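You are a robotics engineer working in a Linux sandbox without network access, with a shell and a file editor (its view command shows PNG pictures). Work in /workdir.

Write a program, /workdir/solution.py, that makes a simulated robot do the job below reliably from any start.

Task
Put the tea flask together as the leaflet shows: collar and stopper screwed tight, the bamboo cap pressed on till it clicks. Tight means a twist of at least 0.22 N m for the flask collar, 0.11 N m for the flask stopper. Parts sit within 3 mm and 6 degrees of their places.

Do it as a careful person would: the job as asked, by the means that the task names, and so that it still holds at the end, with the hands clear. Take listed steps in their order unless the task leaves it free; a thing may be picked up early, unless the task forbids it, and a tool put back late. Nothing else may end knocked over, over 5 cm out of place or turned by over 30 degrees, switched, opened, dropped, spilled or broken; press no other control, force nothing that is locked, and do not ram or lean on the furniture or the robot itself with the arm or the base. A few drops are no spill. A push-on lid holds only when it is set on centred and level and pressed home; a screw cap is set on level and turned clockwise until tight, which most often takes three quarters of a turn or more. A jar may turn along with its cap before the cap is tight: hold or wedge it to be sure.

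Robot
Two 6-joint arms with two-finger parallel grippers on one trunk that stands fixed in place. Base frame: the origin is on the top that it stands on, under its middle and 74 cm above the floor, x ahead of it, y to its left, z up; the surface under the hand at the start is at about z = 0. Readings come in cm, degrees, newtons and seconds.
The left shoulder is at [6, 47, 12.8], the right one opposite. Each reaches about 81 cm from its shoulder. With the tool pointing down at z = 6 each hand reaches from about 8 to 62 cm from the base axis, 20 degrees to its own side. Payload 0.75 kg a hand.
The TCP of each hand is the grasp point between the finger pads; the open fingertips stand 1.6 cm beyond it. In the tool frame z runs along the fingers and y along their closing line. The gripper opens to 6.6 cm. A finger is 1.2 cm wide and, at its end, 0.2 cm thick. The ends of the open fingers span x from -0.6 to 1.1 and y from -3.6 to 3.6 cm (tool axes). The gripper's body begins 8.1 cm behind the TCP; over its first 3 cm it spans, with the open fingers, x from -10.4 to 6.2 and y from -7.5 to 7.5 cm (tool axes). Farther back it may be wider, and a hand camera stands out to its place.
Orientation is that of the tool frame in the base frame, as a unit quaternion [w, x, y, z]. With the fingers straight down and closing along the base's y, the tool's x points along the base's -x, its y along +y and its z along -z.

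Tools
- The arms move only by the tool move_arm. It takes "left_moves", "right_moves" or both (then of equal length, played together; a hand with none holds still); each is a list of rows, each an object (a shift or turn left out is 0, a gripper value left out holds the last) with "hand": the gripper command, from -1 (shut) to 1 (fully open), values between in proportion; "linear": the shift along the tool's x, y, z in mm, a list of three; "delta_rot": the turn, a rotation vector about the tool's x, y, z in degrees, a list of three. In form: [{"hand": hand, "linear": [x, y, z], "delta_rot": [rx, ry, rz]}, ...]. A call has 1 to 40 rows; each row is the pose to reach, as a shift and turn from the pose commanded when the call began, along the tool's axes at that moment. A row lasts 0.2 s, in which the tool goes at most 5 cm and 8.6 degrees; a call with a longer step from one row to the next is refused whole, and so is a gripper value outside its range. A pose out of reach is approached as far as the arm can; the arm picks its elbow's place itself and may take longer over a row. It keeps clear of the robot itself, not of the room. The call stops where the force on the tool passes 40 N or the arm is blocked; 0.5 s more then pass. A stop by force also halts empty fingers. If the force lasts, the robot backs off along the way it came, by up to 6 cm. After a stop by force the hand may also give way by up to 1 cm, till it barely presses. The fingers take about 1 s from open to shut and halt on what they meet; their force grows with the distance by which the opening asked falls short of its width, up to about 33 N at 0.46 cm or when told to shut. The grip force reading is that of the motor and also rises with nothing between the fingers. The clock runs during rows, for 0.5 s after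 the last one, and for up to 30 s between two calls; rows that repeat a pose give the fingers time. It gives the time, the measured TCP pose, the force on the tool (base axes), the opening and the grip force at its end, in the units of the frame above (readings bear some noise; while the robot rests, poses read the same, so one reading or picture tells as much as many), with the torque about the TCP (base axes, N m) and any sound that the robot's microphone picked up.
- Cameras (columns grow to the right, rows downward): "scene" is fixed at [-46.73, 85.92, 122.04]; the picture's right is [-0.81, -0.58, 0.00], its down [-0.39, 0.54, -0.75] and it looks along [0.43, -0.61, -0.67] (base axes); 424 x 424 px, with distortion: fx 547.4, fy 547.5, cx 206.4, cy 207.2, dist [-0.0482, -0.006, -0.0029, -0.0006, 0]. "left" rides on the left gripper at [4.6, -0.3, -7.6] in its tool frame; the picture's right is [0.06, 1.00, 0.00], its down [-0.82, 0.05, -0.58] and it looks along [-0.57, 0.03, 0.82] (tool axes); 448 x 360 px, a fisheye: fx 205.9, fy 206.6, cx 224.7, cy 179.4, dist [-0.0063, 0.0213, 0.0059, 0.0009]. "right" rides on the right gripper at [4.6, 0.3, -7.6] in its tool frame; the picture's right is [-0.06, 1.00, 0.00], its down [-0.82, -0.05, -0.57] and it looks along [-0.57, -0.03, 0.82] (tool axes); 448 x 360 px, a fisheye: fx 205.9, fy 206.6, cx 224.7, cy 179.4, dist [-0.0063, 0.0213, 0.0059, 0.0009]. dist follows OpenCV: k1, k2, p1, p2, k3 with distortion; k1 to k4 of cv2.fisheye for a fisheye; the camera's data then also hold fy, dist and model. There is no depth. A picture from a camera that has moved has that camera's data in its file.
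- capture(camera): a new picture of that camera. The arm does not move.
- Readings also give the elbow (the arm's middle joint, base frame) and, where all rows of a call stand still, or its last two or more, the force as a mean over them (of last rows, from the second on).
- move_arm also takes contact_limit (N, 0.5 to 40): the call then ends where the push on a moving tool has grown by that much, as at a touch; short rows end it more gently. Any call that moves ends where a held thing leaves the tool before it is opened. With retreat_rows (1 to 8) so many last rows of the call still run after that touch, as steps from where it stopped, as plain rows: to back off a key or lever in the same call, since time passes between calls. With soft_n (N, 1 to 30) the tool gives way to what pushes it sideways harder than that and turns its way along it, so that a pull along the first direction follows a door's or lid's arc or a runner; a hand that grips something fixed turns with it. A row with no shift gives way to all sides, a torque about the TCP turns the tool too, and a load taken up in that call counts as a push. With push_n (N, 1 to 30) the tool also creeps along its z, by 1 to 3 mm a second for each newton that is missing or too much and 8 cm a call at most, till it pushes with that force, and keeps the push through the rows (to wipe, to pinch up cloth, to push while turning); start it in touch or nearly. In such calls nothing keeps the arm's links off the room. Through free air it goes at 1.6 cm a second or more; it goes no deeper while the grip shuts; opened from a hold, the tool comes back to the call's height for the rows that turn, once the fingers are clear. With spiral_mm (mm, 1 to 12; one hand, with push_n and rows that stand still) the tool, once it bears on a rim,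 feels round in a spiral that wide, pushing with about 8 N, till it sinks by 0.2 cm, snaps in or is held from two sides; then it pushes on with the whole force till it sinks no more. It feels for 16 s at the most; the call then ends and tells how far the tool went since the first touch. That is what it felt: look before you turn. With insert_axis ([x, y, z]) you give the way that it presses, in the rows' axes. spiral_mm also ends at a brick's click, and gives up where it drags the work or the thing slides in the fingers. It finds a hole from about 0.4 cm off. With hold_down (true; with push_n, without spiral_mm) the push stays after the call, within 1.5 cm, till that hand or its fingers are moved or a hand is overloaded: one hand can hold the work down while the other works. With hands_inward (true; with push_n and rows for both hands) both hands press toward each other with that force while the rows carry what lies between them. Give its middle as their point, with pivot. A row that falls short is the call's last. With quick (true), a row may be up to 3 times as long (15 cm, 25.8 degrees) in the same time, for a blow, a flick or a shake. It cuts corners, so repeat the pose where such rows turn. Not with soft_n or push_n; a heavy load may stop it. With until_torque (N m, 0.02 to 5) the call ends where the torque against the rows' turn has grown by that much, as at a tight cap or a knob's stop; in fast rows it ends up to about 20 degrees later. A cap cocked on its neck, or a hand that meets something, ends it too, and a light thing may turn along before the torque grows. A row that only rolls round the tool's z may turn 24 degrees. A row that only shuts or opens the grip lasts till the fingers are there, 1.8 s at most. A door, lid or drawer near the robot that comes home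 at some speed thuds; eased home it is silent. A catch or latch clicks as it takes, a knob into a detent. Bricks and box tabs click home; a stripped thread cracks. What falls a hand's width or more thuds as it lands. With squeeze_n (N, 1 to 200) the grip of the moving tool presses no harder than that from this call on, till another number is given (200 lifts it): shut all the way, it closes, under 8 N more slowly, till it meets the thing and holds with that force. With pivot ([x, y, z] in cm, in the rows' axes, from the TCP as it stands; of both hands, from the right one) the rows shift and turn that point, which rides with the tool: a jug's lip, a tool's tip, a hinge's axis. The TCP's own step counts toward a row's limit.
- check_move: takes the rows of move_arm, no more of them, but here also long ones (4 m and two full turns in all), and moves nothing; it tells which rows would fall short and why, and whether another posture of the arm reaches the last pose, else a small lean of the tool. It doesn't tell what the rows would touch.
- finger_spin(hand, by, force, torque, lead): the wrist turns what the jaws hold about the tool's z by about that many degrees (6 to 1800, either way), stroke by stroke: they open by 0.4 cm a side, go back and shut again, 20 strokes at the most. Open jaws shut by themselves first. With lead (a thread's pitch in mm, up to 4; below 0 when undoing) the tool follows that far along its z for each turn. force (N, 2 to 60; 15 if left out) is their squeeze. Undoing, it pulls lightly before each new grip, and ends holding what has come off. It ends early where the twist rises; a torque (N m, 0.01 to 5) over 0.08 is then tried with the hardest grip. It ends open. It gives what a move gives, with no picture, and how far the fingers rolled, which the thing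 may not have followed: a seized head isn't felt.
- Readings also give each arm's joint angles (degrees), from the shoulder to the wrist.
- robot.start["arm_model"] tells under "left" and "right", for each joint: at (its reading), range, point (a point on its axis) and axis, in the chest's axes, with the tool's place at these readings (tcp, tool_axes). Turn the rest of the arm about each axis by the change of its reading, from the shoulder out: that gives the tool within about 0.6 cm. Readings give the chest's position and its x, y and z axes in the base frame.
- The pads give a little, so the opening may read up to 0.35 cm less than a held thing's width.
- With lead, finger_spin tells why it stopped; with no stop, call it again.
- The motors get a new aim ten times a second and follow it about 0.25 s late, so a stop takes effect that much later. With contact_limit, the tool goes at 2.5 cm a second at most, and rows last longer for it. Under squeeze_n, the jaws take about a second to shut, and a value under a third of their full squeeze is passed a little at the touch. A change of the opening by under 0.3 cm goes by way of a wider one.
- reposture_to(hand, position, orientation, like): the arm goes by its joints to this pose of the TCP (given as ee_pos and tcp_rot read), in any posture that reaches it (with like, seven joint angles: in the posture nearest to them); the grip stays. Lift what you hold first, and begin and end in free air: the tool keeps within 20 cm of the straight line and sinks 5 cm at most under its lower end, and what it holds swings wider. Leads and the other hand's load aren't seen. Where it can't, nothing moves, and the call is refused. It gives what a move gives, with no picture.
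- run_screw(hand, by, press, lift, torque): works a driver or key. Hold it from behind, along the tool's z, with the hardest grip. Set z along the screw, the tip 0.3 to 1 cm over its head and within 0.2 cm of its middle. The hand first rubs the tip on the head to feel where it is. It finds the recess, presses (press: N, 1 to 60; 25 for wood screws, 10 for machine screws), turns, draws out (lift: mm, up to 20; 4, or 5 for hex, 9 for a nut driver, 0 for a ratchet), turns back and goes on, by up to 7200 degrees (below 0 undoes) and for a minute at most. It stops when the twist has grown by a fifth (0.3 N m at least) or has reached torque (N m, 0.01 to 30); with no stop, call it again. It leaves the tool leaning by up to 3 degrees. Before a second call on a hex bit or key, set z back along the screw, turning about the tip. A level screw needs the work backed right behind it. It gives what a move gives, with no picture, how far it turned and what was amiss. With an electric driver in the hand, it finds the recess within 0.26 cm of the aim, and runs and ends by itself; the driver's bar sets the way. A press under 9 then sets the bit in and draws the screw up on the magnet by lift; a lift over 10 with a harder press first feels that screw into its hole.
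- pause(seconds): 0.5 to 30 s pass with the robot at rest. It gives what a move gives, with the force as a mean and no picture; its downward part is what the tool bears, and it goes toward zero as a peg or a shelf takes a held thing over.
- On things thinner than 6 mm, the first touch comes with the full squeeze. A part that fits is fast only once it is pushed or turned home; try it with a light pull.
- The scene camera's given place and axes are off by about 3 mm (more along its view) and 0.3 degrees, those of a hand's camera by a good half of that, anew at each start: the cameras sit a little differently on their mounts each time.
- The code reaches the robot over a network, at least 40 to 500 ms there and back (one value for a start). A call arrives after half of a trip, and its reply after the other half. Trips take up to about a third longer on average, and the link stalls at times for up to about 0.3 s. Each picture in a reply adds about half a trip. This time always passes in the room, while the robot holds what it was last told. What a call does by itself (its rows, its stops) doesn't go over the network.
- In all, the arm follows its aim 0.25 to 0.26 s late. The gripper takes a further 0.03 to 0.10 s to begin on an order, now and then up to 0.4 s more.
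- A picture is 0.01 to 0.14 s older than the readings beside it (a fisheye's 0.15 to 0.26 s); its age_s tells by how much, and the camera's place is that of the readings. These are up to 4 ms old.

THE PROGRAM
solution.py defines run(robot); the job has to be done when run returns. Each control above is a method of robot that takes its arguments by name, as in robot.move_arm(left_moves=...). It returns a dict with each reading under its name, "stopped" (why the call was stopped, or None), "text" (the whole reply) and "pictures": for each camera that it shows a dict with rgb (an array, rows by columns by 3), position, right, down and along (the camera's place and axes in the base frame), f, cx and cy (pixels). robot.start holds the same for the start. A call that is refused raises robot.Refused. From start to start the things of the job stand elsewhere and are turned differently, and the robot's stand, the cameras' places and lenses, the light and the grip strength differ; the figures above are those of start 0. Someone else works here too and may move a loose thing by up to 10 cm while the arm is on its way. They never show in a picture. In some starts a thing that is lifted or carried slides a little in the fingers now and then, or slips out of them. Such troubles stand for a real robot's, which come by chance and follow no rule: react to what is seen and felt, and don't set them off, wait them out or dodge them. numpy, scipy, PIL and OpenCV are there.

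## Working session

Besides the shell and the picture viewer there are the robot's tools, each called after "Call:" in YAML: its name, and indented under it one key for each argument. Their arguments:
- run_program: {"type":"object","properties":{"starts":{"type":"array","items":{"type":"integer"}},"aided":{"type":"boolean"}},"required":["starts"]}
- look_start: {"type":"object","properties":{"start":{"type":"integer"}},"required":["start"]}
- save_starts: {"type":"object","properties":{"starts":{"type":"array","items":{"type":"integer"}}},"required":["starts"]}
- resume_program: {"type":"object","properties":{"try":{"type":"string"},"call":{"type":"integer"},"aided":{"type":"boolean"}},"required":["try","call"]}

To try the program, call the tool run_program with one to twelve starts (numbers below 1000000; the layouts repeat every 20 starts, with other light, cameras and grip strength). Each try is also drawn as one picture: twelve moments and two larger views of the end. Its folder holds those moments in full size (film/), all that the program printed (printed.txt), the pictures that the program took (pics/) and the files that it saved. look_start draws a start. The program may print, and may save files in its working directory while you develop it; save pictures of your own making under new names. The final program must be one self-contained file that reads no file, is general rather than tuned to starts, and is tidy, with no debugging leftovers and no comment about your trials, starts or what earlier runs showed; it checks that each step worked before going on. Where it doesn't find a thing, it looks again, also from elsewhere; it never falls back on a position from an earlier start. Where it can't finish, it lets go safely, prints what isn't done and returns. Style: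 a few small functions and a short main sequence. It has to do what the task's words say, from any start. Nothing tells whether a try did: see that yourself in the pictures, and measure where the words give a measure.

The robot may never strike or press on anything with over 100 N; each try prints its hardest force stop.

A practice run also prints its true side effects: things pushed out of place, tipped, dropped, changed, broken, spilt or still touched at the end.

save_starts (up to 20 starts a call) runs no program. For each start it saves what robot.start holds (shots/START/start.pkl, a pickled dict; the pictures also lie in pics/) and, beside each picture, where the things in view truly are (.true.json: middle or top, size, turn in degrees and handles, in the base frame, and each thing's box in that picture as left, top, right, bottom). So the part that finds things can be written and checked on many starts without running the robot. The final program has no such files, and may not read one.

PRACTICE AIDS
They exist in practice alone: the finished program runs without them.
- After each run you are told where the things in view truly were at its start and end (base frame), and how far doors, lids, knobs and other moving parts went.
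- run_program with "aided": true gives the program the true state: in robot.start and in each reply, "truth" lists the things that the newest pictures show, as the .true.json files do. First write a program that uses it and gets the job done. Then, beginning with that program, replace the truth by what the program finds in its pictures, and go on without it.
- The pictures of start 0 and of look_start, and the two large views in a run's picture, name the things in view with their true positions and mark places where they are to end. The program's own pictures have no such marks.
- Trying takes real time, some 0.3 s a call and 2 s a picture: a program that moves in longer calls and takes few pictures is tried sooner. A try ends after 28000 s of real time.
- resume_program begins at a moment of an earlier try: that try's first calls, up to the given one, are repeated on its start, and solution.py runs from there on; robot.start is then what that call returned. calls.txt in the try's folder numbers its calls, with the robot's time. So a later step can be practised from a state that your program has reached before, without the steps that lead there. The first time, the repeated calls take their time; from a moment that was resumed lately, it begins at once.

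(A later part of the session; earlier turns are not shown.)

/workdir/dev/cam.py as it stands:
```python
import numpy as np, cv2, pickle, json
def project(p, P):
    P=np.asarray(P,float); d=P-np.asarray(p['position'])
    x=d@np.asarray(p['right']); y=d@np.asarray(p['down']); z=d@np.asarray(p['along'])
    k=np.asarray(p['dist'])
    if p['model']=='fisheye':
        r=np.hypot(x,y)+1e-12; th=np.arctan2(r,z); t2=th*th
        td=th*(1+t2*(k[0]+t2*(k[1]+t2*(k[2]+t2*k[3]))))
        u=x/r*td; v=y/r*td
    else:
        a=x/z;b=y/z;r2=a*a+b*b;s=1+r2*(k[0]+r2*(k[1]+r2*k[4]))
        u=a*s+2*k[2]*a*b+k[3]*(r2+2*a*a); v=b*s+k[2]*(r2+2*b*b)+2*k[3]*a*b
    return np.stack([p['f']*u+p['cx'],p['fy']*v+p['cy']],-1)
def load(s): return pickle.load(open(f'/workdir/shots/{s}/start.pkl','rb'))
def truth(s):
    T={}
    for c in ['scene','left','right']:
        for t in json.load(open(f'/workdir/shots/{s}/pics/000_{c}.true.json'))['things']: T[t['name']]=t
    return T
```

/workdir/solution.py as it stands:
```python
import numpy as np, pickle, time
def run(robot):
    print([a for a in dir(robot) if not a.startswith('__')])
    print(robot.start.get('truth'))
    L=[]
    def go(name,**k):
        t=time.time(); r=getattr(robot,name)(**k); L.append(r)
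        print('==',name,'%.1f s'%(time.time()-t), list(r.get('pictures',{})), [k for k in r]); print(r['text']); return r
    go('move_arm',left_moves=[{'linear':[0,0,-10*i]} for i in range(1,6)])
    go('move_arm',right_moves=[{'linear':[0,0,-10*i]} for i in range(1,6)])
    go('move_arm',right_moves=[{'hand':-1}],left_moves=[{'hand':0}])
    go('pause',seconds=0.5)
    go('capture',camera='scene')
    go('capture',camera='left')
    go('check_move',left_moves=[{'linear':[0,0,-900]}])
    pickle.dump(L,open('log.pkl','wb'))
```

Call:
run_program:
  starts: [3]
  aided: true

```text
start 3: the program ran to its end; ended at 6 s after 7 calls; force stops 0; side effects: none; picture: runs/003_start3/film.png
truly, at the start (base frame, cm): glass flask middle [28.4, -5.4, 6.0], turned 42.0 degrees; grip sleeve middle [36.8, 26.7, 2.8], turned -46.0 degrees; leaf basket middle [29.2, -26.5, 2.7], turned -71.0 degrees; flask collar middle [20.6, 11.2, 1.5], turned -91.0 degrees; flask stopper middle [38.0, -3.6, 1.2], turned 161.0 degrees; bamboo flask cap middle [24.0, 20.7, 1.7], turned -14.0 degrees; tea flask leaflet middle [52.1, -6.8, 13.3], turned -89.0 degrees
truly, at the end (base frame, cm): glass flask middle [28.4, -5.4, 6.0], turned 42.0 degrees; grip sleeve middle [36.8, 26.7, 2.8], turned -46.0 degrees; leaf basket middle [29.2, -26.5, 2.7], turned -71.0 degrees; flask collar middle [20.6, 11.2, 1.5], turned -91.0 degrees; flask stopper middle [38.0, -3.6, 1.2], turned 161.0 degrees; bamboo flask cap middle [24.0, 20.7, 1.7], turned -14.0 degrees; tea flask leaflet middle [52.1, -6.8, 13.3], turned -89.0 degrees
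34.87, 5.12, 25.27]
left_tcp_rot: [-0.004, 0.003, 1.0, 0.005]
left_force: [-4.5, 7.2, -4.0]
left_mean force: [-2.11, 3.58, -1.07]
left_wrist_torque: [-0.23, -0.13, -0.01]
left_gripper_width: 3.3
left_grasp_force: 0.1
left_joint angles: [55.4, 44.0, 0.0, 16.0, 0.0, 120.7, 55.1]
left_elbow: [20.43, 25.97, 30.22]
right_ee_pos: [31.99, -26.86, 35.14]
right_tcp_rot: [-0.005, -0.001, 1.0, -0.005]
right_force: [-4.6, -2.8, -5.3]
right_mean force: [-5.27, -3.91, -6.5]
right_wrist_torque: [0.03, 0.05, 0.05]
right_gripper_width: 0.0
right_grasp_force: 17.3
right_joint angles: [37.9, -0.3, 0.0, 66.1, -0.1, 115.1, 37.6]
right_elbow: [10.45, -43.12, 42.82]
left joints allow a turn about the tool's z of: [230.0, -120.0]
right joints allow a turn about the tool's z of: [130.0, -210.0]
chest position: [-0.01, -0.02, 12.8]
chest axes: [[1.0, 0.0, 0.0], [0.0, 1.0, 0.0], [0.0, 0.0, 1.0]]
== pause 0.6 s [] ['stopped', 'text', 'time_s', 'left_ee_pos', 'left_tcp_rot', 'left_force', 'left_mean force', 'left_wrist_torque', 'left_gripper_width', 'left_grasp_force', 'left_joint angles', 'left_elbow', 'right_ee_pos', 'right_tcp_rot', 'right_force', 'right_mean force', 'right_wrist_torque', 'right_gripper_width', 'right_grasp_force', 'right_joint angles', 'right_elbow', 'chest position', 'chest axes', 'truth', 'pictures']
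time_s: 5.3
left_ee_pos: [34.87, 5.11, 25.28]
left_tcp_rot: [-0.003, 0.003, 1.0, 0.005]
left_force: [-4.3, 6.4, -3.9]
left_mean force: [-4.84, 6.88, -3.23]
left_wrist_torque: [-0.21, -0.12, -0.02]
left_gripper_width: 3.3
left_grasp_force: 0.0
left_joint angles: [55.4, 44.0, 0.0, 16.0, 0.0, 120.7, 55.1]
left_elbow: [20.43, 25.97, 30.22]
right_ee_pos: [31.99, -26.86, 35.15]
right_tcp_rot: [-0.005, -0.001, 1.0, -0.005]
right_force: [-4.3, -2.9, -4.3]
right_mean force: [-4.0, -3.34, -4.82]
right_wrist_torque: [0.0, 0.04, 0.0]
right_gripper_width: 0.0
right_grasp_force: 16.8
right_joint angles: [37.9, -0.3, 0.0, 66.1, -0.1, 115.1, 37.6]
right_elbow: [10.45, -43.12, 42.82]
chest position: [-0.01, -0.02, 12.8]
chest axes: [[1.0, 0.0, 0.0], [0.0, 1.0, 0.0], [0.0, 0.0, 1.0]]
== capture 0.9 s ['scene'] ['stopped', 'text', 'taken', 'truth', 'pictures']
taken
== capture 0.9 s ['left'] ['stopped', 'text', 'taken', 'truth', 'pictures']
taken
== check_move 0.4 s [] ['stopped', 'text', 'left hand would fall short', 'truth', 'pictures']
left hand would fall short: row 1 (row 1: the arm is stretched; short by 89.9 cm and 0.0 degrees; no clear posture reaches the last pose from here)
```

```bash
cd /workdir; ls -R runs/003_start3 | head -40; cat runs/003_start3/calls.txt; head -c 7000 runs/003_start3/printed.txt | cut -c1-700
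```

```text
runs/003_start3:
calls.txt
film
film.png
log.pkl
pics
printed.txt
solution.py

runs/003_start3/film:
00_0s.png
01_0s.png
02_5s.png
03_5s.png
04_5s.png
05_5s.png
06_5s.png
07_5s.png
08_5s.png
09_5s.png
10_6s.png
11_6s.png

runs/003_start3/pics:
000_left.json
000_left.png
000_right.json
000_right.png
000_scene.json
000_scene.png
006_scene.json
006_scene.png
007_left.json
007_left.png
1 0.8 s move_arm
2 2.5 s move_arm
3 4.2 s move_arm
4 5.3 s pause
5 5.5 s capture
6 5.7 s capture
7 6.0 s check_move
['Refused', '_answer', '_n', 'start']
[{'name': 'glass flask', 'centre': [28.4, -5.4, 6.0], 'size': [5.9, 5.9, 12.0], 'yaw': 42.0, 'tilt': 0, 'foot_top_z': [0.0, 12.0]}, {'name': 'grip sleeve', 'centre': [36.8, 26.7, 2.8], 'size': [6.0, 6.0, 5.6], 'yaw': -46.0, 'tilt': 0, 'foot_top_z': [0.0, 5.6]}, {'name': 'leaf basket', 'centre': [29.2, -26.5, 2.7], 'size': [4.5, 4.5, 5.4], 'yaw': -71.0, 'tilt': 0, 'foot_top_z': [0.0, 5.4]}, {'name': 'flask collar', 'centre': [20.6, 11.2, 1.5], 'size': [5.5, 5.5, 2.9], 'yaw': -91.0, 'tilt': 0, 'foot_top_z': [0.0, 2.9]}, {'name': 'flask stopper', 'centre': [38.0, -3.6, 1.2], 'size': [3.4, 3.4, 2.4], 'yaw': 161.0, 'tilt': 0, 'foot_top_z': [0.0, 2.4]}, {'name': 'bamboo flask cap', 'centre': [24.0
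== move_arm 0.6 s [] ['stopped', 'text', 'time_s', 'left_ee_pos', 'left_tcp_rot', 'left_force', 'left_wrist_torque', 'left_gripper_width', 'left_grasp_force', 'left_joint angles', 'left_elbow', 'left hand out of reach, approached as far as the arm can', 'right_ee_pos', 'right_tcp_rot', 'right_force', 'right_wrist_torque', 'right_gripper_width', 'right_grasp_force', 'right_joint angles', 'right_elbow', "left joints allow a turn about the tool's z of", 'chest position', 'chest axes', 'truth', 'pictures']
time_s: 0.8
left_ee_pos: [34.87, 5.11, 25.32]
left_tcp_rot: [-0.003, 0.003, 1.0, 0.004]
left_force: [-5.6, 7.8, -3.0]
left_wrist_torque: [-0.26, -0.04, -0.01]
left_gripper_width: 6.61
left_grasp_force: 0.1
left_joint angles: [55.4, 43.9, 0.0, 16.1, 0.0, 120.6, 55.1]
left_elbow: [20.03, 26.19, 30.26]
left hand out of reach, approached as far as the arm can: row 1 (row 1: the arm is stretched; short by 0.7 cm and 0.0 degrees)
right_ee_pos: [32.15, -26.73, 30.1]
right_tcp_rot: [-0.004, -0.002, 1.0, -0.005]
right_force: [0.2, -0.6, 0.7]
right_wrist_torque: [-0.03, 0.13, 0.0]
right_gripper_width: 6.6
right_grasp_force: 0.0
right_joint angles: [37.8, -3.3, 0.0, 79.9, -0.1, 104.3, 37.6]
right_elbow: [9.18, -44.4, 43.24]
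left joints allow a turn about the tool's z of: [230.0, -120.0]
chest position: [-0.01, -0.02, 12.8]
chest axes: [[1.0, 0.0, 0.0], [0.0, 1.0, 0.0], [0.0, 0.0, 1.0]]
== move_arm 1.1 s [] ['stopped', 'text', 'time_s', 'left_ee_pos', 'left_tcp_rot', 'left_force', 'left_wrist_torque', 'left_gripper_width', 'left_grasp_force', 'left_joint angles', 'left_elbow', 'right_ee_pos', 'right_tcp_rot', 'right_force', 'right_wrist_torque', 'right_gripper_width', 'right_grasp_force', 'right_joint angles', 'right_elbow', "right joints allow a turn about the tool's z of", 'chest position', 'chest axes', 'truth', 'pictures']
time_s: 2.5
left_ee_pos: [34.85, 5.14, 25.37]
left_tcp_rot: [-0.003, 0.003, 1.0, 0.004]
left_force: [-3.5, 6.6, -1.9]
left_wrist_torque: [-0.21, -0.04, 0.01]
left_gripper_width: 6.61
left_grasp_force: 0.0
left_joint angles: [55.4, 44.0, 0.0, 15.8, 0.0, 120.8, 55.1]
left_elbow: [20.43, 25.97, 30.22]
right_ee_pos: [31.98, -26.87, 35.11]
right_tcp_rot: [-0.003, -0.001, 1.0, -0.004]
right_force: [-7.4, -6.2, -9.6]
right_wrist_torque: [0.17, -0.21, -0.01]
right_gripper_width: 6.6
right_grasp_force: 0.0
right_joint angles: [37.9, -0.5, 0.0, 66.5, -0.1, 114.7, 37.6]
right_elbow: [10.52, -43.4, 43.01]
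right joints allow a turn about the tool's z of: [130.0, -210.0]
chest position: [-0.01, -0.02, 12.8]
chest axes: [[1.0, 0.0, 0.0], [0.0, 1.0, 0.0], [0.0, 0.0, 1.0]]
== move_arm 1.1 s [] ['stopped', 'text', 'time_s', 'left_ee_pos', 'left_tcp_rot', 'left_force', 'left_mean force', 'left_wrist_torque', 'left_gripper_width', 'left_grasp_force', 'left_joint angles', 'left_elbow', 'right_ee_pos', 'right_tcp_rot', 'right_force', 'right_mean force', 'right_wrist_torque', 'right_gripper_width', 'right_grasp_force', 'right_joint angles', 'right_elbow', "left joints allow a turn about the tool's z of", "right joints allow a turn about the tool's z of", 'chest position', 'chest axes', 'truth', 'pictures']
time_s: 4.2
left_ee_pos: [34.87, 5.12, 25.27]
left_tcp_rot: [-0.004, 0.003, 1.0, 0.005]
left_force: [-4.5, 7.2, -4.0]
left_mean force: [-2.11, 3.58, -1.07]
left_wrist_torque: [-0.23, -0.13, -0.01]
left_gripper_width: 3.3
left_grasp_force: 0.1
left_joint angles: [55.4, 44.0, 0.0, 16.0, 0.0, 120.7, 55.1]
left_elbow: [20.43, 25.97, 30.22]
right_ee_pos: [31.99, -26.86, 35.14]
right_tcp_rot: [-0.005, -0.001, 1.0, -0.005]
right_force: [-4.6, -2.8, -5.3]
right_mean force: [-5.27, -3.91, -6.5]
right_wrist_torque: [0.03, 0.05, 0.05]
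right_gripper_width: 0.0
right_grasp_force: 17.3
right_joint angles: [37.9, -0.3, 0.0, 66.1, -0.1, 115.1, 37.6]
right_elbow: [10.45, -43.12, 42.82]
left joints allow a turn about the tool's z of: [230.0, -120.0]
right joints allow a turn about the tool's z of: [130.0, -210.0]
chest position: [-0.01, -0.02, 12.8]
chest axes: [[1.0, 0.0, 0.0], [0.0, 1.0, 0.0], [0.0, 0.0, 1.0]]
== pause 0.6 s [] ['stopped', 'text', 'time_s', 'left_ee_pos', 'left_tcp_rot', 'left_force', 'left_mean force', 'left_wrist_torque', 'left_gripper_width', 'left_grasp_force', 'left_joint angles', 'left_elbow', 'right_ee_pos', 'right_tcp_rot', 'right_force', 'right_mean force', 'right_wrist_torque', 'right_gripper_width', 'right_grasp_force', 'right_joint angles', 'right_elbow', 'chest position', 'chest axes', 'truth', 'pictures']
time_s: 5.3
left_ee_pos: [34.87, 5.11, 25.28]
left_tcp_rot: [-0.003, 0.003, 1.0, 0.005]
left_force: [-4.3, 6.4, -3.9]
left_mean force: [-4.84, 6.88, -3.23]
left_wrist_torque: [-0.21, -0.12, -0.02]
left_gripper_width: 3.3
left_grasp_force: 0.0
left_joint angles: [55.4, 44.0, 0.0, 16.0, 0.0, 120.7, 55.1]
left_elbow: [20.43, 25.97, 30.22]
right_ee_pos: [31.99, -26.86, 35.15]
right_tcp_rot: [-0.005, -0.001, 1.0, -0.005]
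right_force: [-4.3, -2.9, -4.3]
right_mean force: [-4.0, -3.34, -4.82]
right_wrist_torque: [0.0, 0.04, 0.0]
right_gripper_width: 0.0
right_grasp_force: 16.8
right_joint angles: [37.9, -0.3, 0.0, 66.1, -0.1, 115.1, 37.6]
right_elbow: [10.45, -43.12, 42.82]
chest position: [-0.01, -0.02, 12.8]
chest axes: [[1.0, 0.0, 0.0], [0.0, 1.0, 0.0], [0.0, 0.0, 1.0]]
== capture 0.9 s ['scene'] ['stopped', 'text', 'taken', 'truth', 'pictures']
taken
== capture 0.9 s ['left'] ['stopped', 'text', 'taken', 'truth', 'pictures']
taken
== check_move 0.4 s [] ['stopped', 'text', 'left hand would fall short', 'truth', 'pictures']
left hand would fall short: row 1 (row 1: the arm is stretched; short by 89.9 cm and 0.0 degrees; no clear posture reaches the last pose from here)
```

```bash
cd /workdir/dev; cat > xlib.py <<'E'
import numpy as np, pickle, time, cv2
from scipy.spatial.transform import Rotation as Ro
np.set_printoptions(precision=2,suppress=True,linewidth=170)
SH={'left':np.array([6,47,12.8]),'right':np.array([6,-47,12.8])}
DOWN=np.diag([-1.,1,-1])
def rz(a): return Ro.from_euler('z',a,degrees=True).as_matrix()
def ry(a): return Ro.from_euler('y',a,degrees=True).as_matrix()
def rx(a): return Ro.from_euler('x',a,degrees=True).as_matrix()
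def rv(R): return np.degrees(Ro.from_matrix(R).as_rotvec())
def vr(v): return Ro.from_rotvec(np.radians(v)).as_matrix()
def tool(yaw,pitch=0): return rz(yaw)@ry(-pitch)@DOWN   # pitch 90: level, pointing along yaw
def head(side,p): d=np.array(p[:2])-SH[side][:2]; return np.degrees(np.arctan2(d[1],d[0]))
class Bot:
    def __init__(s,robot):
        s.r=robot; s.log=[]; s.take(robot.start); s.cmd={k:(s.p[k]+[0,0,.2],s.R[k].copy()) for k in SH}
        if robot.start['time_s']==0:
            s.cmd={k:(s.p[k]+[0,0,.2],DOWN.copy()) for k in SH}
        s.T={}; s.tr(robot.start)
    def tr(s,r):
        for t in r.get('truth') or []: s.T[t['name'].split()[-1]]=t
    def take(s,r):
        s.last=r; s.p={k:np.array(r[k+'_ee_pos']) for k in SH}
        s.R={k:Ro.from_quat(np.roll(r[k+'_tcp_rot'],-1)).as_matrix() for k in SH}
    def call(s,name,tag='',**k):
        r=getattr(s.r,name)(**k); s.tr(r)
        if 'left_ee_pos' in r: s.take(r)
        s.log.append(dict(name=name,tag=tag,k=k,r=r,state=s.last,cmd=dict(s.cmd)))
        extra={a:b for a,b in r.items() if a not in('text','truth','pictures','time_s','chest position','chest axes','taken') and not a.startswith(('left_','right_','left joints','right joints')) and b is not None}
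        if extra: print('   !!',len(s.log),name,extra)
        return r
    def show(s,k,tag=''):
        r=s.last
        print(len(s.log),tag,k,'t',r['time_s'],'p',s.p[k],'cmd-p',s.cmd[k][0]-s.p[k],'dR',rv(s.cmd[k][1]@s.R[k].T),'F',r[k+'_force'],'M',r[k+'_wrist_torque'],'w',r[k+'_gripper_width'],r[k+'_grasp_force'])
    def path(s,k,poses,hand=None,**kw):
        p0,R0=s.cmd[k]; rows=[]
        for p,R in poses:
            row={'linear':[float(x) for x in 10*R0.T@(p-p0)],'delta_rot':[float(x) for x in rv(R0.T@R)]}
            if hand is not None: row['hand']=hand
            rows.append(row)
        old=s.cmd[k]; s.cmd[k]=(np.array(poses[-1][0],float),poses[-1][1])
        try: r=s.call('move_arm',**{k+'_moves':rows},**kw)
        except s.r.Refused: s.cmd[k]=old; raise
        if r['stopped'] or any('out of reach' in a for a in r): s.cmd[k]=(s.p[k].copy(),s.R[k].copy())
        return r
    def go(s,k,p,R=None,step=2.5,rstep=7,hand=None,rest=0,**kw):
        p0,R0=s.cmd[k]; p=np.array(p,float); R=R0 if R is None else R
        w=rv(R0.T@R); n=int(max(1,np.ceil(np.linalg.norm(p-p0)/step),np.ceil(np.linalg.norm(w)/rstep)))
        poses=[(p0+(p-p0)*i/n,R0@vr(w*i/n)) for i in range(1,n+1)]+[(p,R)]*rest
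        for i in range(0,len(poses),40):
            r=s.path(k,poses[i:i+40],hand,**kw)
            if r['stopped']: break
        return r
    def rel(s,k,d,w=(0,0,0),**kw): return s.go(k,s.cmd[k][0]+d,vr(w)@s.cmd[k][1],**kw)
    def grip(s,k,h,**kw): return s.path(k,[s.cmd[k]],h,**kw)
    def cap(s,c,tag=''): return s.call('capture',tag,camera=c)['pictures'][c]
    def save(s): pickle.dump(s.log,open('log.pkl','wb'))
def run(robot):
    b=Bot(robot)
    try: main(b)
    finally: b.save()
E
cat > x1.py <<'E'
def main(b):
    C=lambda n:np.array(b.T[n]['centre'])
    b.go('left',[25,25,26],tool(-49)); b.show('left')
    b.go('right',[25,-25,26],tool(49)); b.show('right')
    b.cap('scene'); b.cap('left'); b.cap('right')
    for k,names in (('left',['sleeve','cap','collar']),('right',['basket','flask'])):
        for n in names:
            c=C(n); top=b.T[n]['foot_top_z'][1]; y=head(k,c)
            b.go(k,[c[0],c[1],max(top+5,15)],tool(y),rest=2); b.show(k,n); b.cap(k,n)
            b.go(k,[c[0],c[1],top+3],tool(y),rest=2); b.show(k,n); b.cap(k,n)
            b.go(k,[c[0],c[1],max(top+5,15)],tool(y))
        b.go(k,[25,25 if k=='left' else -25,26]); b.cap(k)
    # yaw sweep
    for y in (-60,0,60,120,180):
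        b.go('left',[26,12,20],tool(-y+30),rest=2); b.show('left'); b.cap('left','yaw')
    b.go('left',[25,30,26],tool(-49))
    # side view of flask
    c=C('flask'); y=head('right',c); u=rz(y)[:,0]
    b.go('right',np.r_[(c-6*u)[:2],24],tool(y,0))
    b.go('right',np.r_[(c-6*u)[:2],24],tool(y,90),rest=2); b.show('right'); print(b.last['right_joint angles']); b.cap('right','side'); b.cap('scene')
    b.go('right',np.r_[(c-6*u)[:2],11],tool(y,90),rest=2); b.show('right'); print(b.last['right_joint angles']); b.cap('right','side'); b.cap('scene')
    b.go('left',[26,8,20],tool(-110),rest=2); b.cap('left','other'); b.cap('right','other')
    # small steps
    b.go('left',[26,8,20],tool(-63),rest=2)
    for d in ([.2,0,0],[.2,0,0],[.2,0,0],[-.2,0,0],[-.2,0,0],[-.2,0,0],[-.2,0,0],[0,.2,0],[0,.2,0],[0,.2,0],[0,-.2,0],[0,-.2,0],[0,-.2,0],[0,0,.2],[0,0,.2],[0,0,.2],[0,0,-.2],[0,0,-.2],[0,0,-.2]):
        b.rel('left',d,rest=1); b.show('left',str(d)); b.cap('left','step')
E
cat xlib.py x1.py > ../solution.py
```

```text
(no output)
```

Call:
run_program:
  starts: [3]
  aided: true

```text
start 3: the program ran to its end; ended at 103 s after 94 calls; force stops 0; side effects: none; picture: runs/004_start3/film.png
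truly, at the start (base frame, cm): glass flask middle [28.4, -5.4, 6.0], turned 42.0 degrees; grip sleeve middle [36.8, 26.7, 2.8], turned -46.0 degrees; leaf basket middle [29.2, -26.5, 2.7], turned -71.0 degrees; flask collar middle [20.6, 11.2, 1.5], turned -91.0 degrees; flask stopper middle [38.0, -3.6, 1.2], turned 161.0 degrees; bamboo flask cap middle [24.0, 20.7, 1.7], turned -14.0 degrees; tea flask leaflet middle [52.1, -6.8, 13.3], turned -89.0 degrees
truly, at the end (base frame, cm): glass flask middle [28.4, -5.4, 6.0], turned 42.0 degrees; grip sleeve middle [36.8, 26.7, 2.8], turned -46.0 degrees; leaf basket middle [29.2, -26.5, 2.7], turned -71.0 degrees; flask collar middle [20.6, 11.2, 1.5], turned -91.0 degrees; flask stopper middle [38.0, -3.6, 1.2], turned 161.0 degrees; bamboo flask cap middle [24.0, 20.7, 1.7], turned -14.0 degrees; tea flask leaflet middle [52.1, -6.8, 13.3], turned -89.0 degrees; dark wedge middle [31.2, 46.0, 1.9], turned -100.0 degrees
0.81 -0.44  0.34] F [-6.6, 10.0, -4.6] M [0.01, -0.13, 0.03] w 6.61 0.1
63 [-0.2, 0, 0] left t 82.5 p [26.31  8.43 20.06] cmd-p [ 0.09 -0.43 -0.06] dR [-0.81 -0.44  0.34] F [-2.8, 5.1, -2.4] M [0.06, -0.04, -0.01] w 6.61 0.0
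65 [-0.2, 0, 0] left t 83.8 p [26.15  8.36 20.07] cmd-p [ 0.05 -0.36 -0.07] dR [-0.71 -0.5   0.44] F [-0.3, 1.1, 0.1] M [0.15, -0.03, -0.03] w 6.61 0.0
67 [-0.2, 0, 0] left t 85.2 p [26.04  8.28 20.07] cmd-p [-0.04 -0.28 -0.07] dR [-0.71 -0.5   0.5 ] F [-2.0, 2.6, -0.1] M [0.12, -0.07, -0.02] w 6.61 0.2
69 [-0.2, 0, 0] left t 86.6 p [25.91  8.22 20.07] cmd-p [-0.11 -0.22 -0.07] dR [-0.71 -0.5   0.5 ] F [1.3, -2.4, 3.0] M [0.21, 0.0, -0.01] w 6.61 0.1
71 [0, 0.2, 0] left t 87.9 p [25.84  8.3  19.78] cmd-p [-0.04 -0.1   0.22] dR [-1.03 -0.58  0.5 ] F [5.6, -10.1, 5.0] M [0.26, 0.01, -0.01] w 6.61 0.1
73 [0, 0.2, 0] left t 89.2 p [25.82  8.4  19.61] cmd-p [-0.02 -0.    0.39] dR [-1.31 -0.81  0.5 ] F [5.6, -10.9, 3.8] M [0.28, 0.06, -0.02] w 6.61 0.0
75 [0, 0.2, 0] left t 90.6 p [25.81  8.57 19.45] cmd-p [-0.01  0.03  0.55] dR [-1.46 -0.85  0.34] F [6.7, -14.1, 4.2] M [0.27, 0.08, 0.02] w 6.61 0.1
77 [0, -0.2, 0] left t 91.9 p [25.81  8.58 19.45] cmd-p [-0.01 -0.18  0.55] dR [-1.46 -0.85  0.34] F [0.0, -0.4, -2.8] M [0.01, -0.09, 0.0] w 6.61 0.1
79 [0, -0.2, 0] left t 93.3 p [25.82  8.53 19.65] cmd-p [-0.02 -0.33  0.35] dR [-1.3  -0.81  0.34] F [-2.4, 6.5, -5.7] M [-0.23, -0.18, 0.01] w 6.61 0.1
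81 [0, -0.2, 0] left t 94.7 p [25.85  8.46 19.83] cmd-p [-0.05 -0.46  0.17] dR [-1.03 -0.58  0.44] F [-4.7, 8.1, -5.0] M [-0.23, -0.14, -0.06] w 6.61 0.0
83 [0, 0, 0.2] left t 96.0 p [25.75  8.37 20.13] cmd-p [ 0.05 -0.37  0.07] dR [-1.03 -0.58  0.44] F [-5.1, 9.3, -5.4] M [-0.23, -0.19, -0.03] w 6.61 0.0
85 [0, 0, 0.2] left t 97.4 p [25.7   8.39 20.16] cmd-p [ 0.1  -0.39  0.24] dR [-1.09 -0.68  0.34] F [-3.6, 8.7, -5.1] M [-0.2, -0.16, -0.05] w 6.61 0.1
87 [0, 0, 0.2] left t 98.7 p [25.7   8.36 20.41] cmd-p [ 0.1  -0.36  0.19] dR [-1.03 -0.58  0.34] F [-4.0, 9.1, -5.3] M [-0.25, -0.17, -0.03] w 6.61 0.1
89 [0, 0, -0.2] left t 100.1 p [25.72  8.32 20.43] cmd-p [ 0.08 -0.32 -0.03] dR [-0.93 -0.64  0.34] F [-2.3, 2.8, -0.7] M [0.24, 0.03, -0.02] w 6.61 0.1
91 [0, 0, -0.2] left t 101.4 p [25.78  8.23 20.41] cmd-p [ 0.02 -0.23 -0.21] dR [-0.65 -0.41  0.34] F [0.8, -0.5, 2.9] M [0.27, 0.13, 0.0] w 6.61 0.1
93 [0, 0, -0.2] left t 102.7 p [25.83  8.17 20.29] cmd-p [-0.03 -0.17 -0.29] dR [-0.59 -0.31  0.34] F [2.5, -5.8, 5.9] M [0.2, 0.23, 0.0] w 6.61 0.0
```

```bash
cd /workdir; head -30 runs/004_start3/printed.txt | cut -c1-220; cat >> dev/cam.py <<'E'
import glob
def rundir(n): return sorted(glob.glob(f'/workdir/runs/{int(n):03d}_*'))[0]
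def log(n): return pickle.load(open(rundir(n)+'/log.pkl','rb'))
def pics(L): return [(i+1,c,e,p) for i,e in enumerate(L) for c,p in (e['r'].get('pictures') or {}).items()]
def sheet(ims,path,cols=4,labels=None,scale=1):
    ims=[cv2.resize(np.ascontiguousarray(i),None,fx=scale,fy=scale,interpolation=cv2.INTER_CUBIC) for i in ims]
    h=max(i.shape[0] for i in ims); w=max(i.shape[1] for i in ims); rows=-(-len(ims)//cols)
    S=np.zeros((rows*h,cols*w,3),np.uint8)
    for n,i in enumerate(ims):
        y,x=n//cols*h,n%cols*w; S[y:y+i.shape[0],x:x+i.shape[1]]=i
        if labels: cv2.putText(S,str(labels[n]),(x+3,y+14),0,.5,(255,255,0),1)
    cv2.imwrite(path,S[...,::-1])
E
cd dev; python3 -c "
from cam import *
P=pics(log(4))
P=[p for p in P if p[2]['tag'] in ('sleeve','cap','collar','basket','flask','side','other') or p[1]=='scene'][1:]
sheet([p[3]['rgb'] for p in P],'/tmp/a.png',4,[(p[0],p[1]) for p in P])
"
```

```text
1  left t 2.4 p [24.95 25.03 26.09] cmd-p [ 0.05 -0.03 -0.09] dR [-0.49 -0.53  0.13] F [5.4, -7.1, 5.9] M [0.17, 0.2, 0.04] w 6.61 0.1
2  right t 4.5 p [ 25.1  -25.01  25.75] cmd-p [-0.1   0.01  0.25] dR [ 1.1  -0.76  0.07] F [6.1, 6.5, 4.9] M [-0.17, 0.24, 0.01] w 6.6 0.1
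6 sleeve left t 7.8 p [36.55 27.07 15.02] cmd-p [ 0.25 -0.37 -0.02] dR [-0.48 -0.81  0.69] F [-6.5, 4.4, -1.3] M [0.27, 0.22, -0.04] w 6.61 0.0
8 sleeve left t 9.8 p [36.91 26.81  9.03] cmd-p [-0.11 -0.11 -0.43] dR [-0.03 -0.11  0.69] F [1.3, -0.6, 4.8] M [0.22, 0.17, -0.04] w 6.61 0.0
11 cap left t 13.6 p [24.11 21.1  15.33] cmd-p [-0.11 -0.4  -0.33] dR [-0.78 -0.5   0.44] F [6.9, -9.3, 2.5] M [0.23, 0.16, -0.01] w 6.61 0.0
13 cap left t 15.8 p [24.14 20.95  7.12] cmd-p [-0.14 -0.25 -0.72] dR [0.21 0.15 0.34] F [-0.1, -1.5, 4.2] M [0.21, 0.18, 0.05] w 6.61 0.0
16 collar left t 19.6 p [20.25 11.89 15.17] cmd-p [ 0.35 -0.69 -0.17] dR [-0.73 -0.06  0.01] F [-4.3, 9.6, -2.9] M [-0.28, -0.05, 0.01] w 6.61 0.0
18 collar left t 21.7 p [20.3  11.35  6.67] cmd-p [ 0.3  -0.15 -0.77] dR [-0.19  0.13  0.01] F [0.8, -1.8, 5.3] M [0.24, 0.17, 0.06] w 6.61 0.0
23 basket right t 28.1 p [ 29.01 -26.67  15.35] cmd-p [ 0.19  0.17 -0.35] dR [ 0.07  0.15 -0.37] F [0.8, 0.2, 4.8] M [-0.16, 0.25, -0.03] w 6.6 0.1
25 basket right t 30.1 p [ 29.1  -26.56   8.81] cmd-p [ 0.1   0.06 -0.41] dR [ 0.07  0.15 -0.26] F [0.9, 0.3, 4.7] M [-0.14, 0.28, -0.04] w 6.6 0.1
28 flask right t 34.5 p [28.09 -5.96 16.59] cmd-p [0.31 0.56 0.41] dR [ 0.69 -0.26  0.01] F [-5.9, -11.8, -3.4] M [0.27, -0.14, -0.01] w 6.6 0.0
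30 flask right t 36.1 p [28.21 -5.76 14.94] cmd-p [0.19 0.36 0.06] dR [ 0.26  0.02 -0.05] F [0.4, 2.5, 5.5] M [-0.26, 0.16, 0.04] w 6.6 0.0
35  left t 45.7 p [25.87 12.56 20.14] cmd-p [ 0.13 -0.56 -0.14] dR [-0.89 -0.41  0.32] F [-4.0, 9.2, -3.6] M [0.19, 0.25, 0.03] w 6.61 0.0
37  left t 48.8 p [25.86 12.32 20.13] cmd-p [ 0.14 -0.32 -0.13] dR [-0.77 -0.21  0.09] F [-3.1, 5.1, -1.1] M [-0.1, 0.02, 0.0] w 6.61 0.1
39  left t 52.0 p [25.85 12.28 20.14] cmd-p [ 0.15 -0.28 -0.14] dR [-0.78 -0.26  0.13] F [-3.7, 6.2, -2.5] M [-0.13, 0.04, 0.07] w 6.61 0.0
41  left t 55.2 p [25.86 12.27 20.15] cmd-p [ 0.14 -0.27 -0.15] dR [-0.81 -0.16 -0.16] F [-1.7, 2.2, 1.1] M [0.15, 0.24, 0.02] w 6.61 0.1
43  left t 58.4 p [25.88 12.27 20.14] cmd-p [ 0.12 -0.27 -0.14] dR [-0.75 -0.32  0.2 ] F [-1.7, 4.1, -1.2] M [-0.06, 0.08, 0.0] w 6.61 0.1
47  right t 67.8 p [ 25.59 -10.78  24.07] cmd-p [-0.03  0.1  -0.07] dR [ 0.49 -0.18  0.12] F [-0.1, 1.1, 5.8] M [-0.26, 0.17, -0.05] w 6.6 0.1
[61.6, -14.9, 0.0, 144.4, 0.1, -39.0, -0.2]
50  right t 70.7 p [ 25.57 -10.6   11.15] cmd-p [-0.01 -0.08 -0.15] dR [ 0.37 -0.15  0.01] F [3.0, 1.6, 5.8] M [-0.25, 0.1, 0.08] w 6.6 0.0
[61.8, 15.0, 0.0, 149.9, 0.1, -74.4, -0.1]
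57 [0.2, 0, 0] left t 78.4 p [25.93  8.41 20.16] cmd-p [ 0.27 -0.41 -0.16] dR [-0.81 -0.44  0.6 ] F [-3.7, 7.5, -1.6] M [0.19, -0.03, 0.01] w 6.61 0.2
59 [0.2, 0, 0] left t 79.7 p [26.16  8.5  20.02] cmd-p [ 0.24 -0.5  -0.02] dR [-0.97 -0.48  0.34] F [-5.0, 10.4, -3.9] M [0.06, -0.09, 0.0] w 6.61 0.1
61 [0.2, 0, 0] left t 81.1 p [26.3   8.45 20.05] cmd-p [ 0.3  -0.45 -0.05] dR [-0.81 -0.44  0.34] F [-6.6, 10.0, -4.6] M [0.01, -0.13, 0.03] w 6.61 0.1
63 [-0.2, 0, 0] left t 82.5 p [26.31  8.43 20.06] cmd-p [ 0.09 -0.43 -0.06] dR [-0.81 -0.44  0.34] F [-2.8, 5.1, -2.4] M [0.06, -0.04, -0.01] w 6.61 0.0
65 [-0.2, 0, 0] left t 83.8 p [26.15  8.36 20.07] cmd-p [ 0.05 -0.36 -0.07] dR [-0.71 -0.5   0.44] F [-0.3, 1.1, 0.1] M [0.15, -0.03, -0.03] w 6.61 0.0
67 [-0.2, 0, 0] left t 85.2 p [26.04  8.28 20.07] cmd-p [-0.04 -0.28 -0.07] dR [-0.71 -0.5   0.5 ] F [-2.0, 2.6, -0.1] M [0.12, -0.07, -0.02] w 6.61 0.2
69 [-0.2, 0, 0] left t 86.6 p [25.91  8.22 20.07] cmd-p [-0.11 -0.22 -0.07] dR [-0.71 -0.5   0.5 ] F [1.3, -2.4, 3.0] M [0.21, 0.0, -0.01] w 6.61 0.1
71 [0, 0.2, 0] left t 87.9 p [25.84  8.3  19.78] cmd-p [-0.04 -0.1   0.22] dR [-1.03 -0.58  0.5 ] F [5.6, -10.1, 5.0] M [0.26, 0.01, -0.01] w 6.61 0.1
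73 [0, 0.2, 0] left t 89.2 p [25.82  8.4  19.61] cmd-p [-0.02 -0.    0.39] dR [-1.31 -0.81  0.5 ] F [5.6, -10.9, 3.8] M [0.28, 0.06, -0.02] w 6.61 0.0
```

View /tmp/a.png

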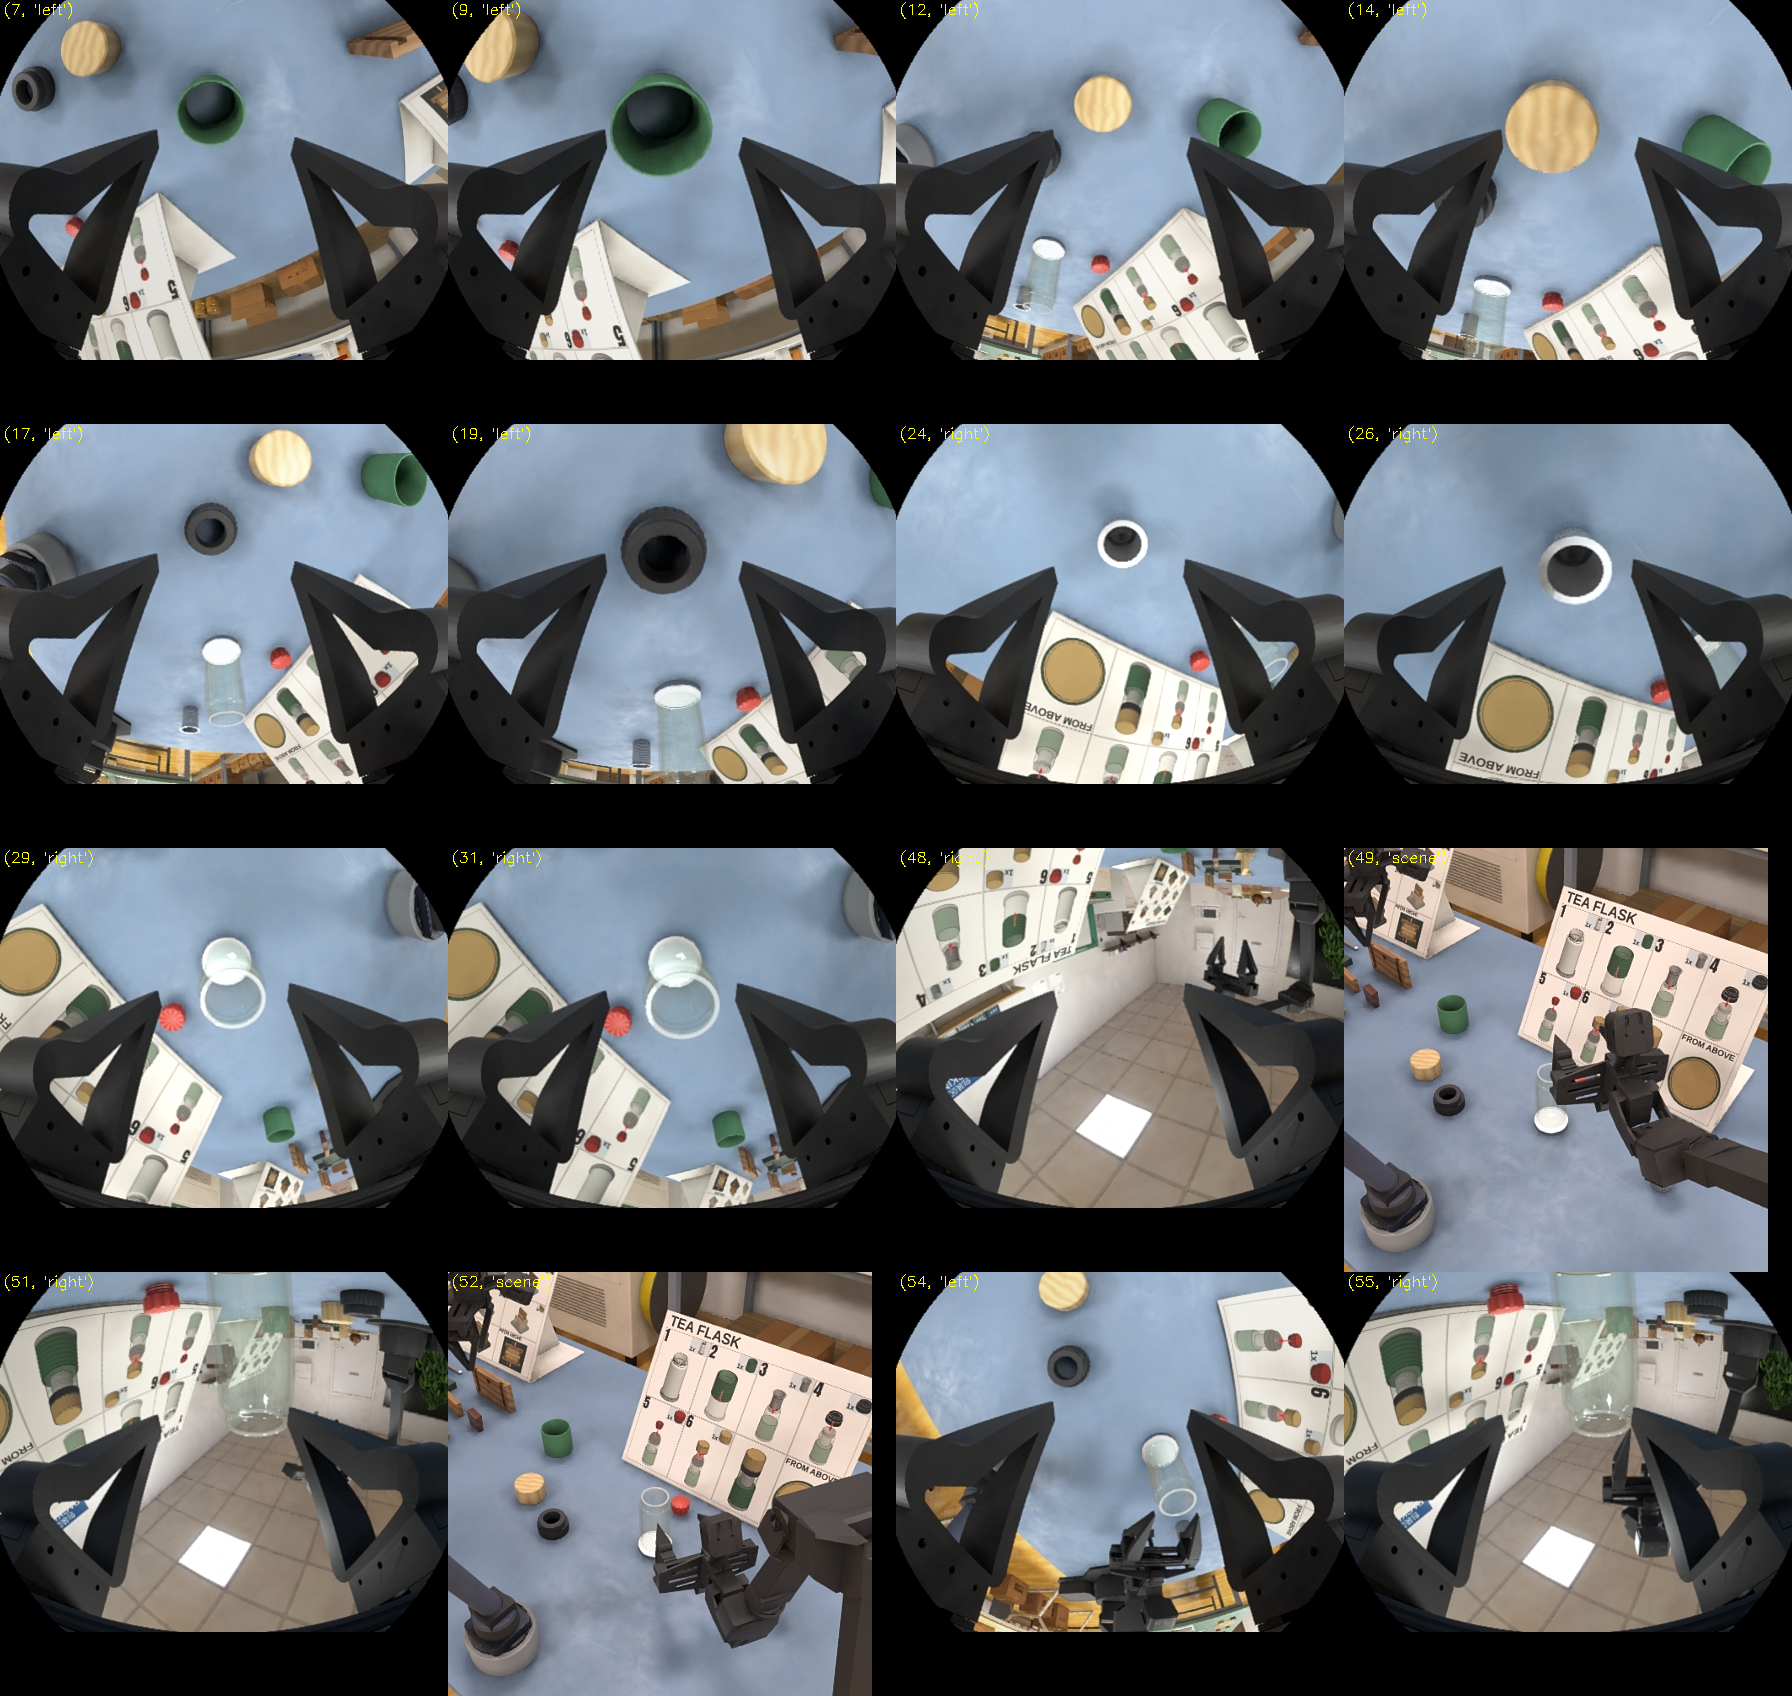

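```bash
cd /workdir/dev; cat >> cam.py <<'E'
def look_at(p,target,half,size=400,up=(0,0,1),gamma=1):
    """pinhole re-rendering, aimed at a point; half = half width in cm at the point"""
    d=np.asarray(target,float)-p['position']; z=d/np.linalg.norm(d)
    x=np.cross(z,up); x/=np.linalg.norm(x); y=np.cross(z,x)
    g=np.linspace(-half,half,size); P=np.asarray(target)+g[None,:,None]*x+g[:,None,None]*y
    uv=project(p,P).astype(np.float32)
    im=cv2.remap(p['rgb'],uv[...,0],uv[...,1],cv2.INTER_CUBIC)
    return (255*(im/255.)**gamma).astype(np.uint8)
E
python3 -c "
from cam import *
L=log(4); T=truth(3); g=lambda i,c:L[i-1]['r']['pictures'][c]; C=lambda n:T[n]['centre']
ims=[look_at(g(9,'left'),C('grip sleeve'),5.5),look_at(g(14,'left'),C('grip sleeve'),6),look_at(g(14,'left'),C('bamboo flask cap'),5),look_at(g(19,'left'),C('bamboo flask cap'),5),
look_at(g(19,'left'),C('flask collar'),4.5,gamma=.5),look_at(g(7,'left'),C('flask collar'),5,gamma=.5),look_at(g(51,'right'),C('flask collar'),5,gamma=.5),look_at(g(51,'right'),C('flask stopper'),3.5),
look_at(g(26,'right'),C('leaf basket'),4.5),look_at(g(31,'right'),C('flask stopper'),3.5),look_at(g(31,'right'),np.array(C('glass flask'))+[0,0,3],5),look_at(g(51,'right'),np.array(C('glass flask'))+[0,0,4],5)]
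sheet(ims,'/tmp/a.png',4)
"
```

```text
(no output)
```

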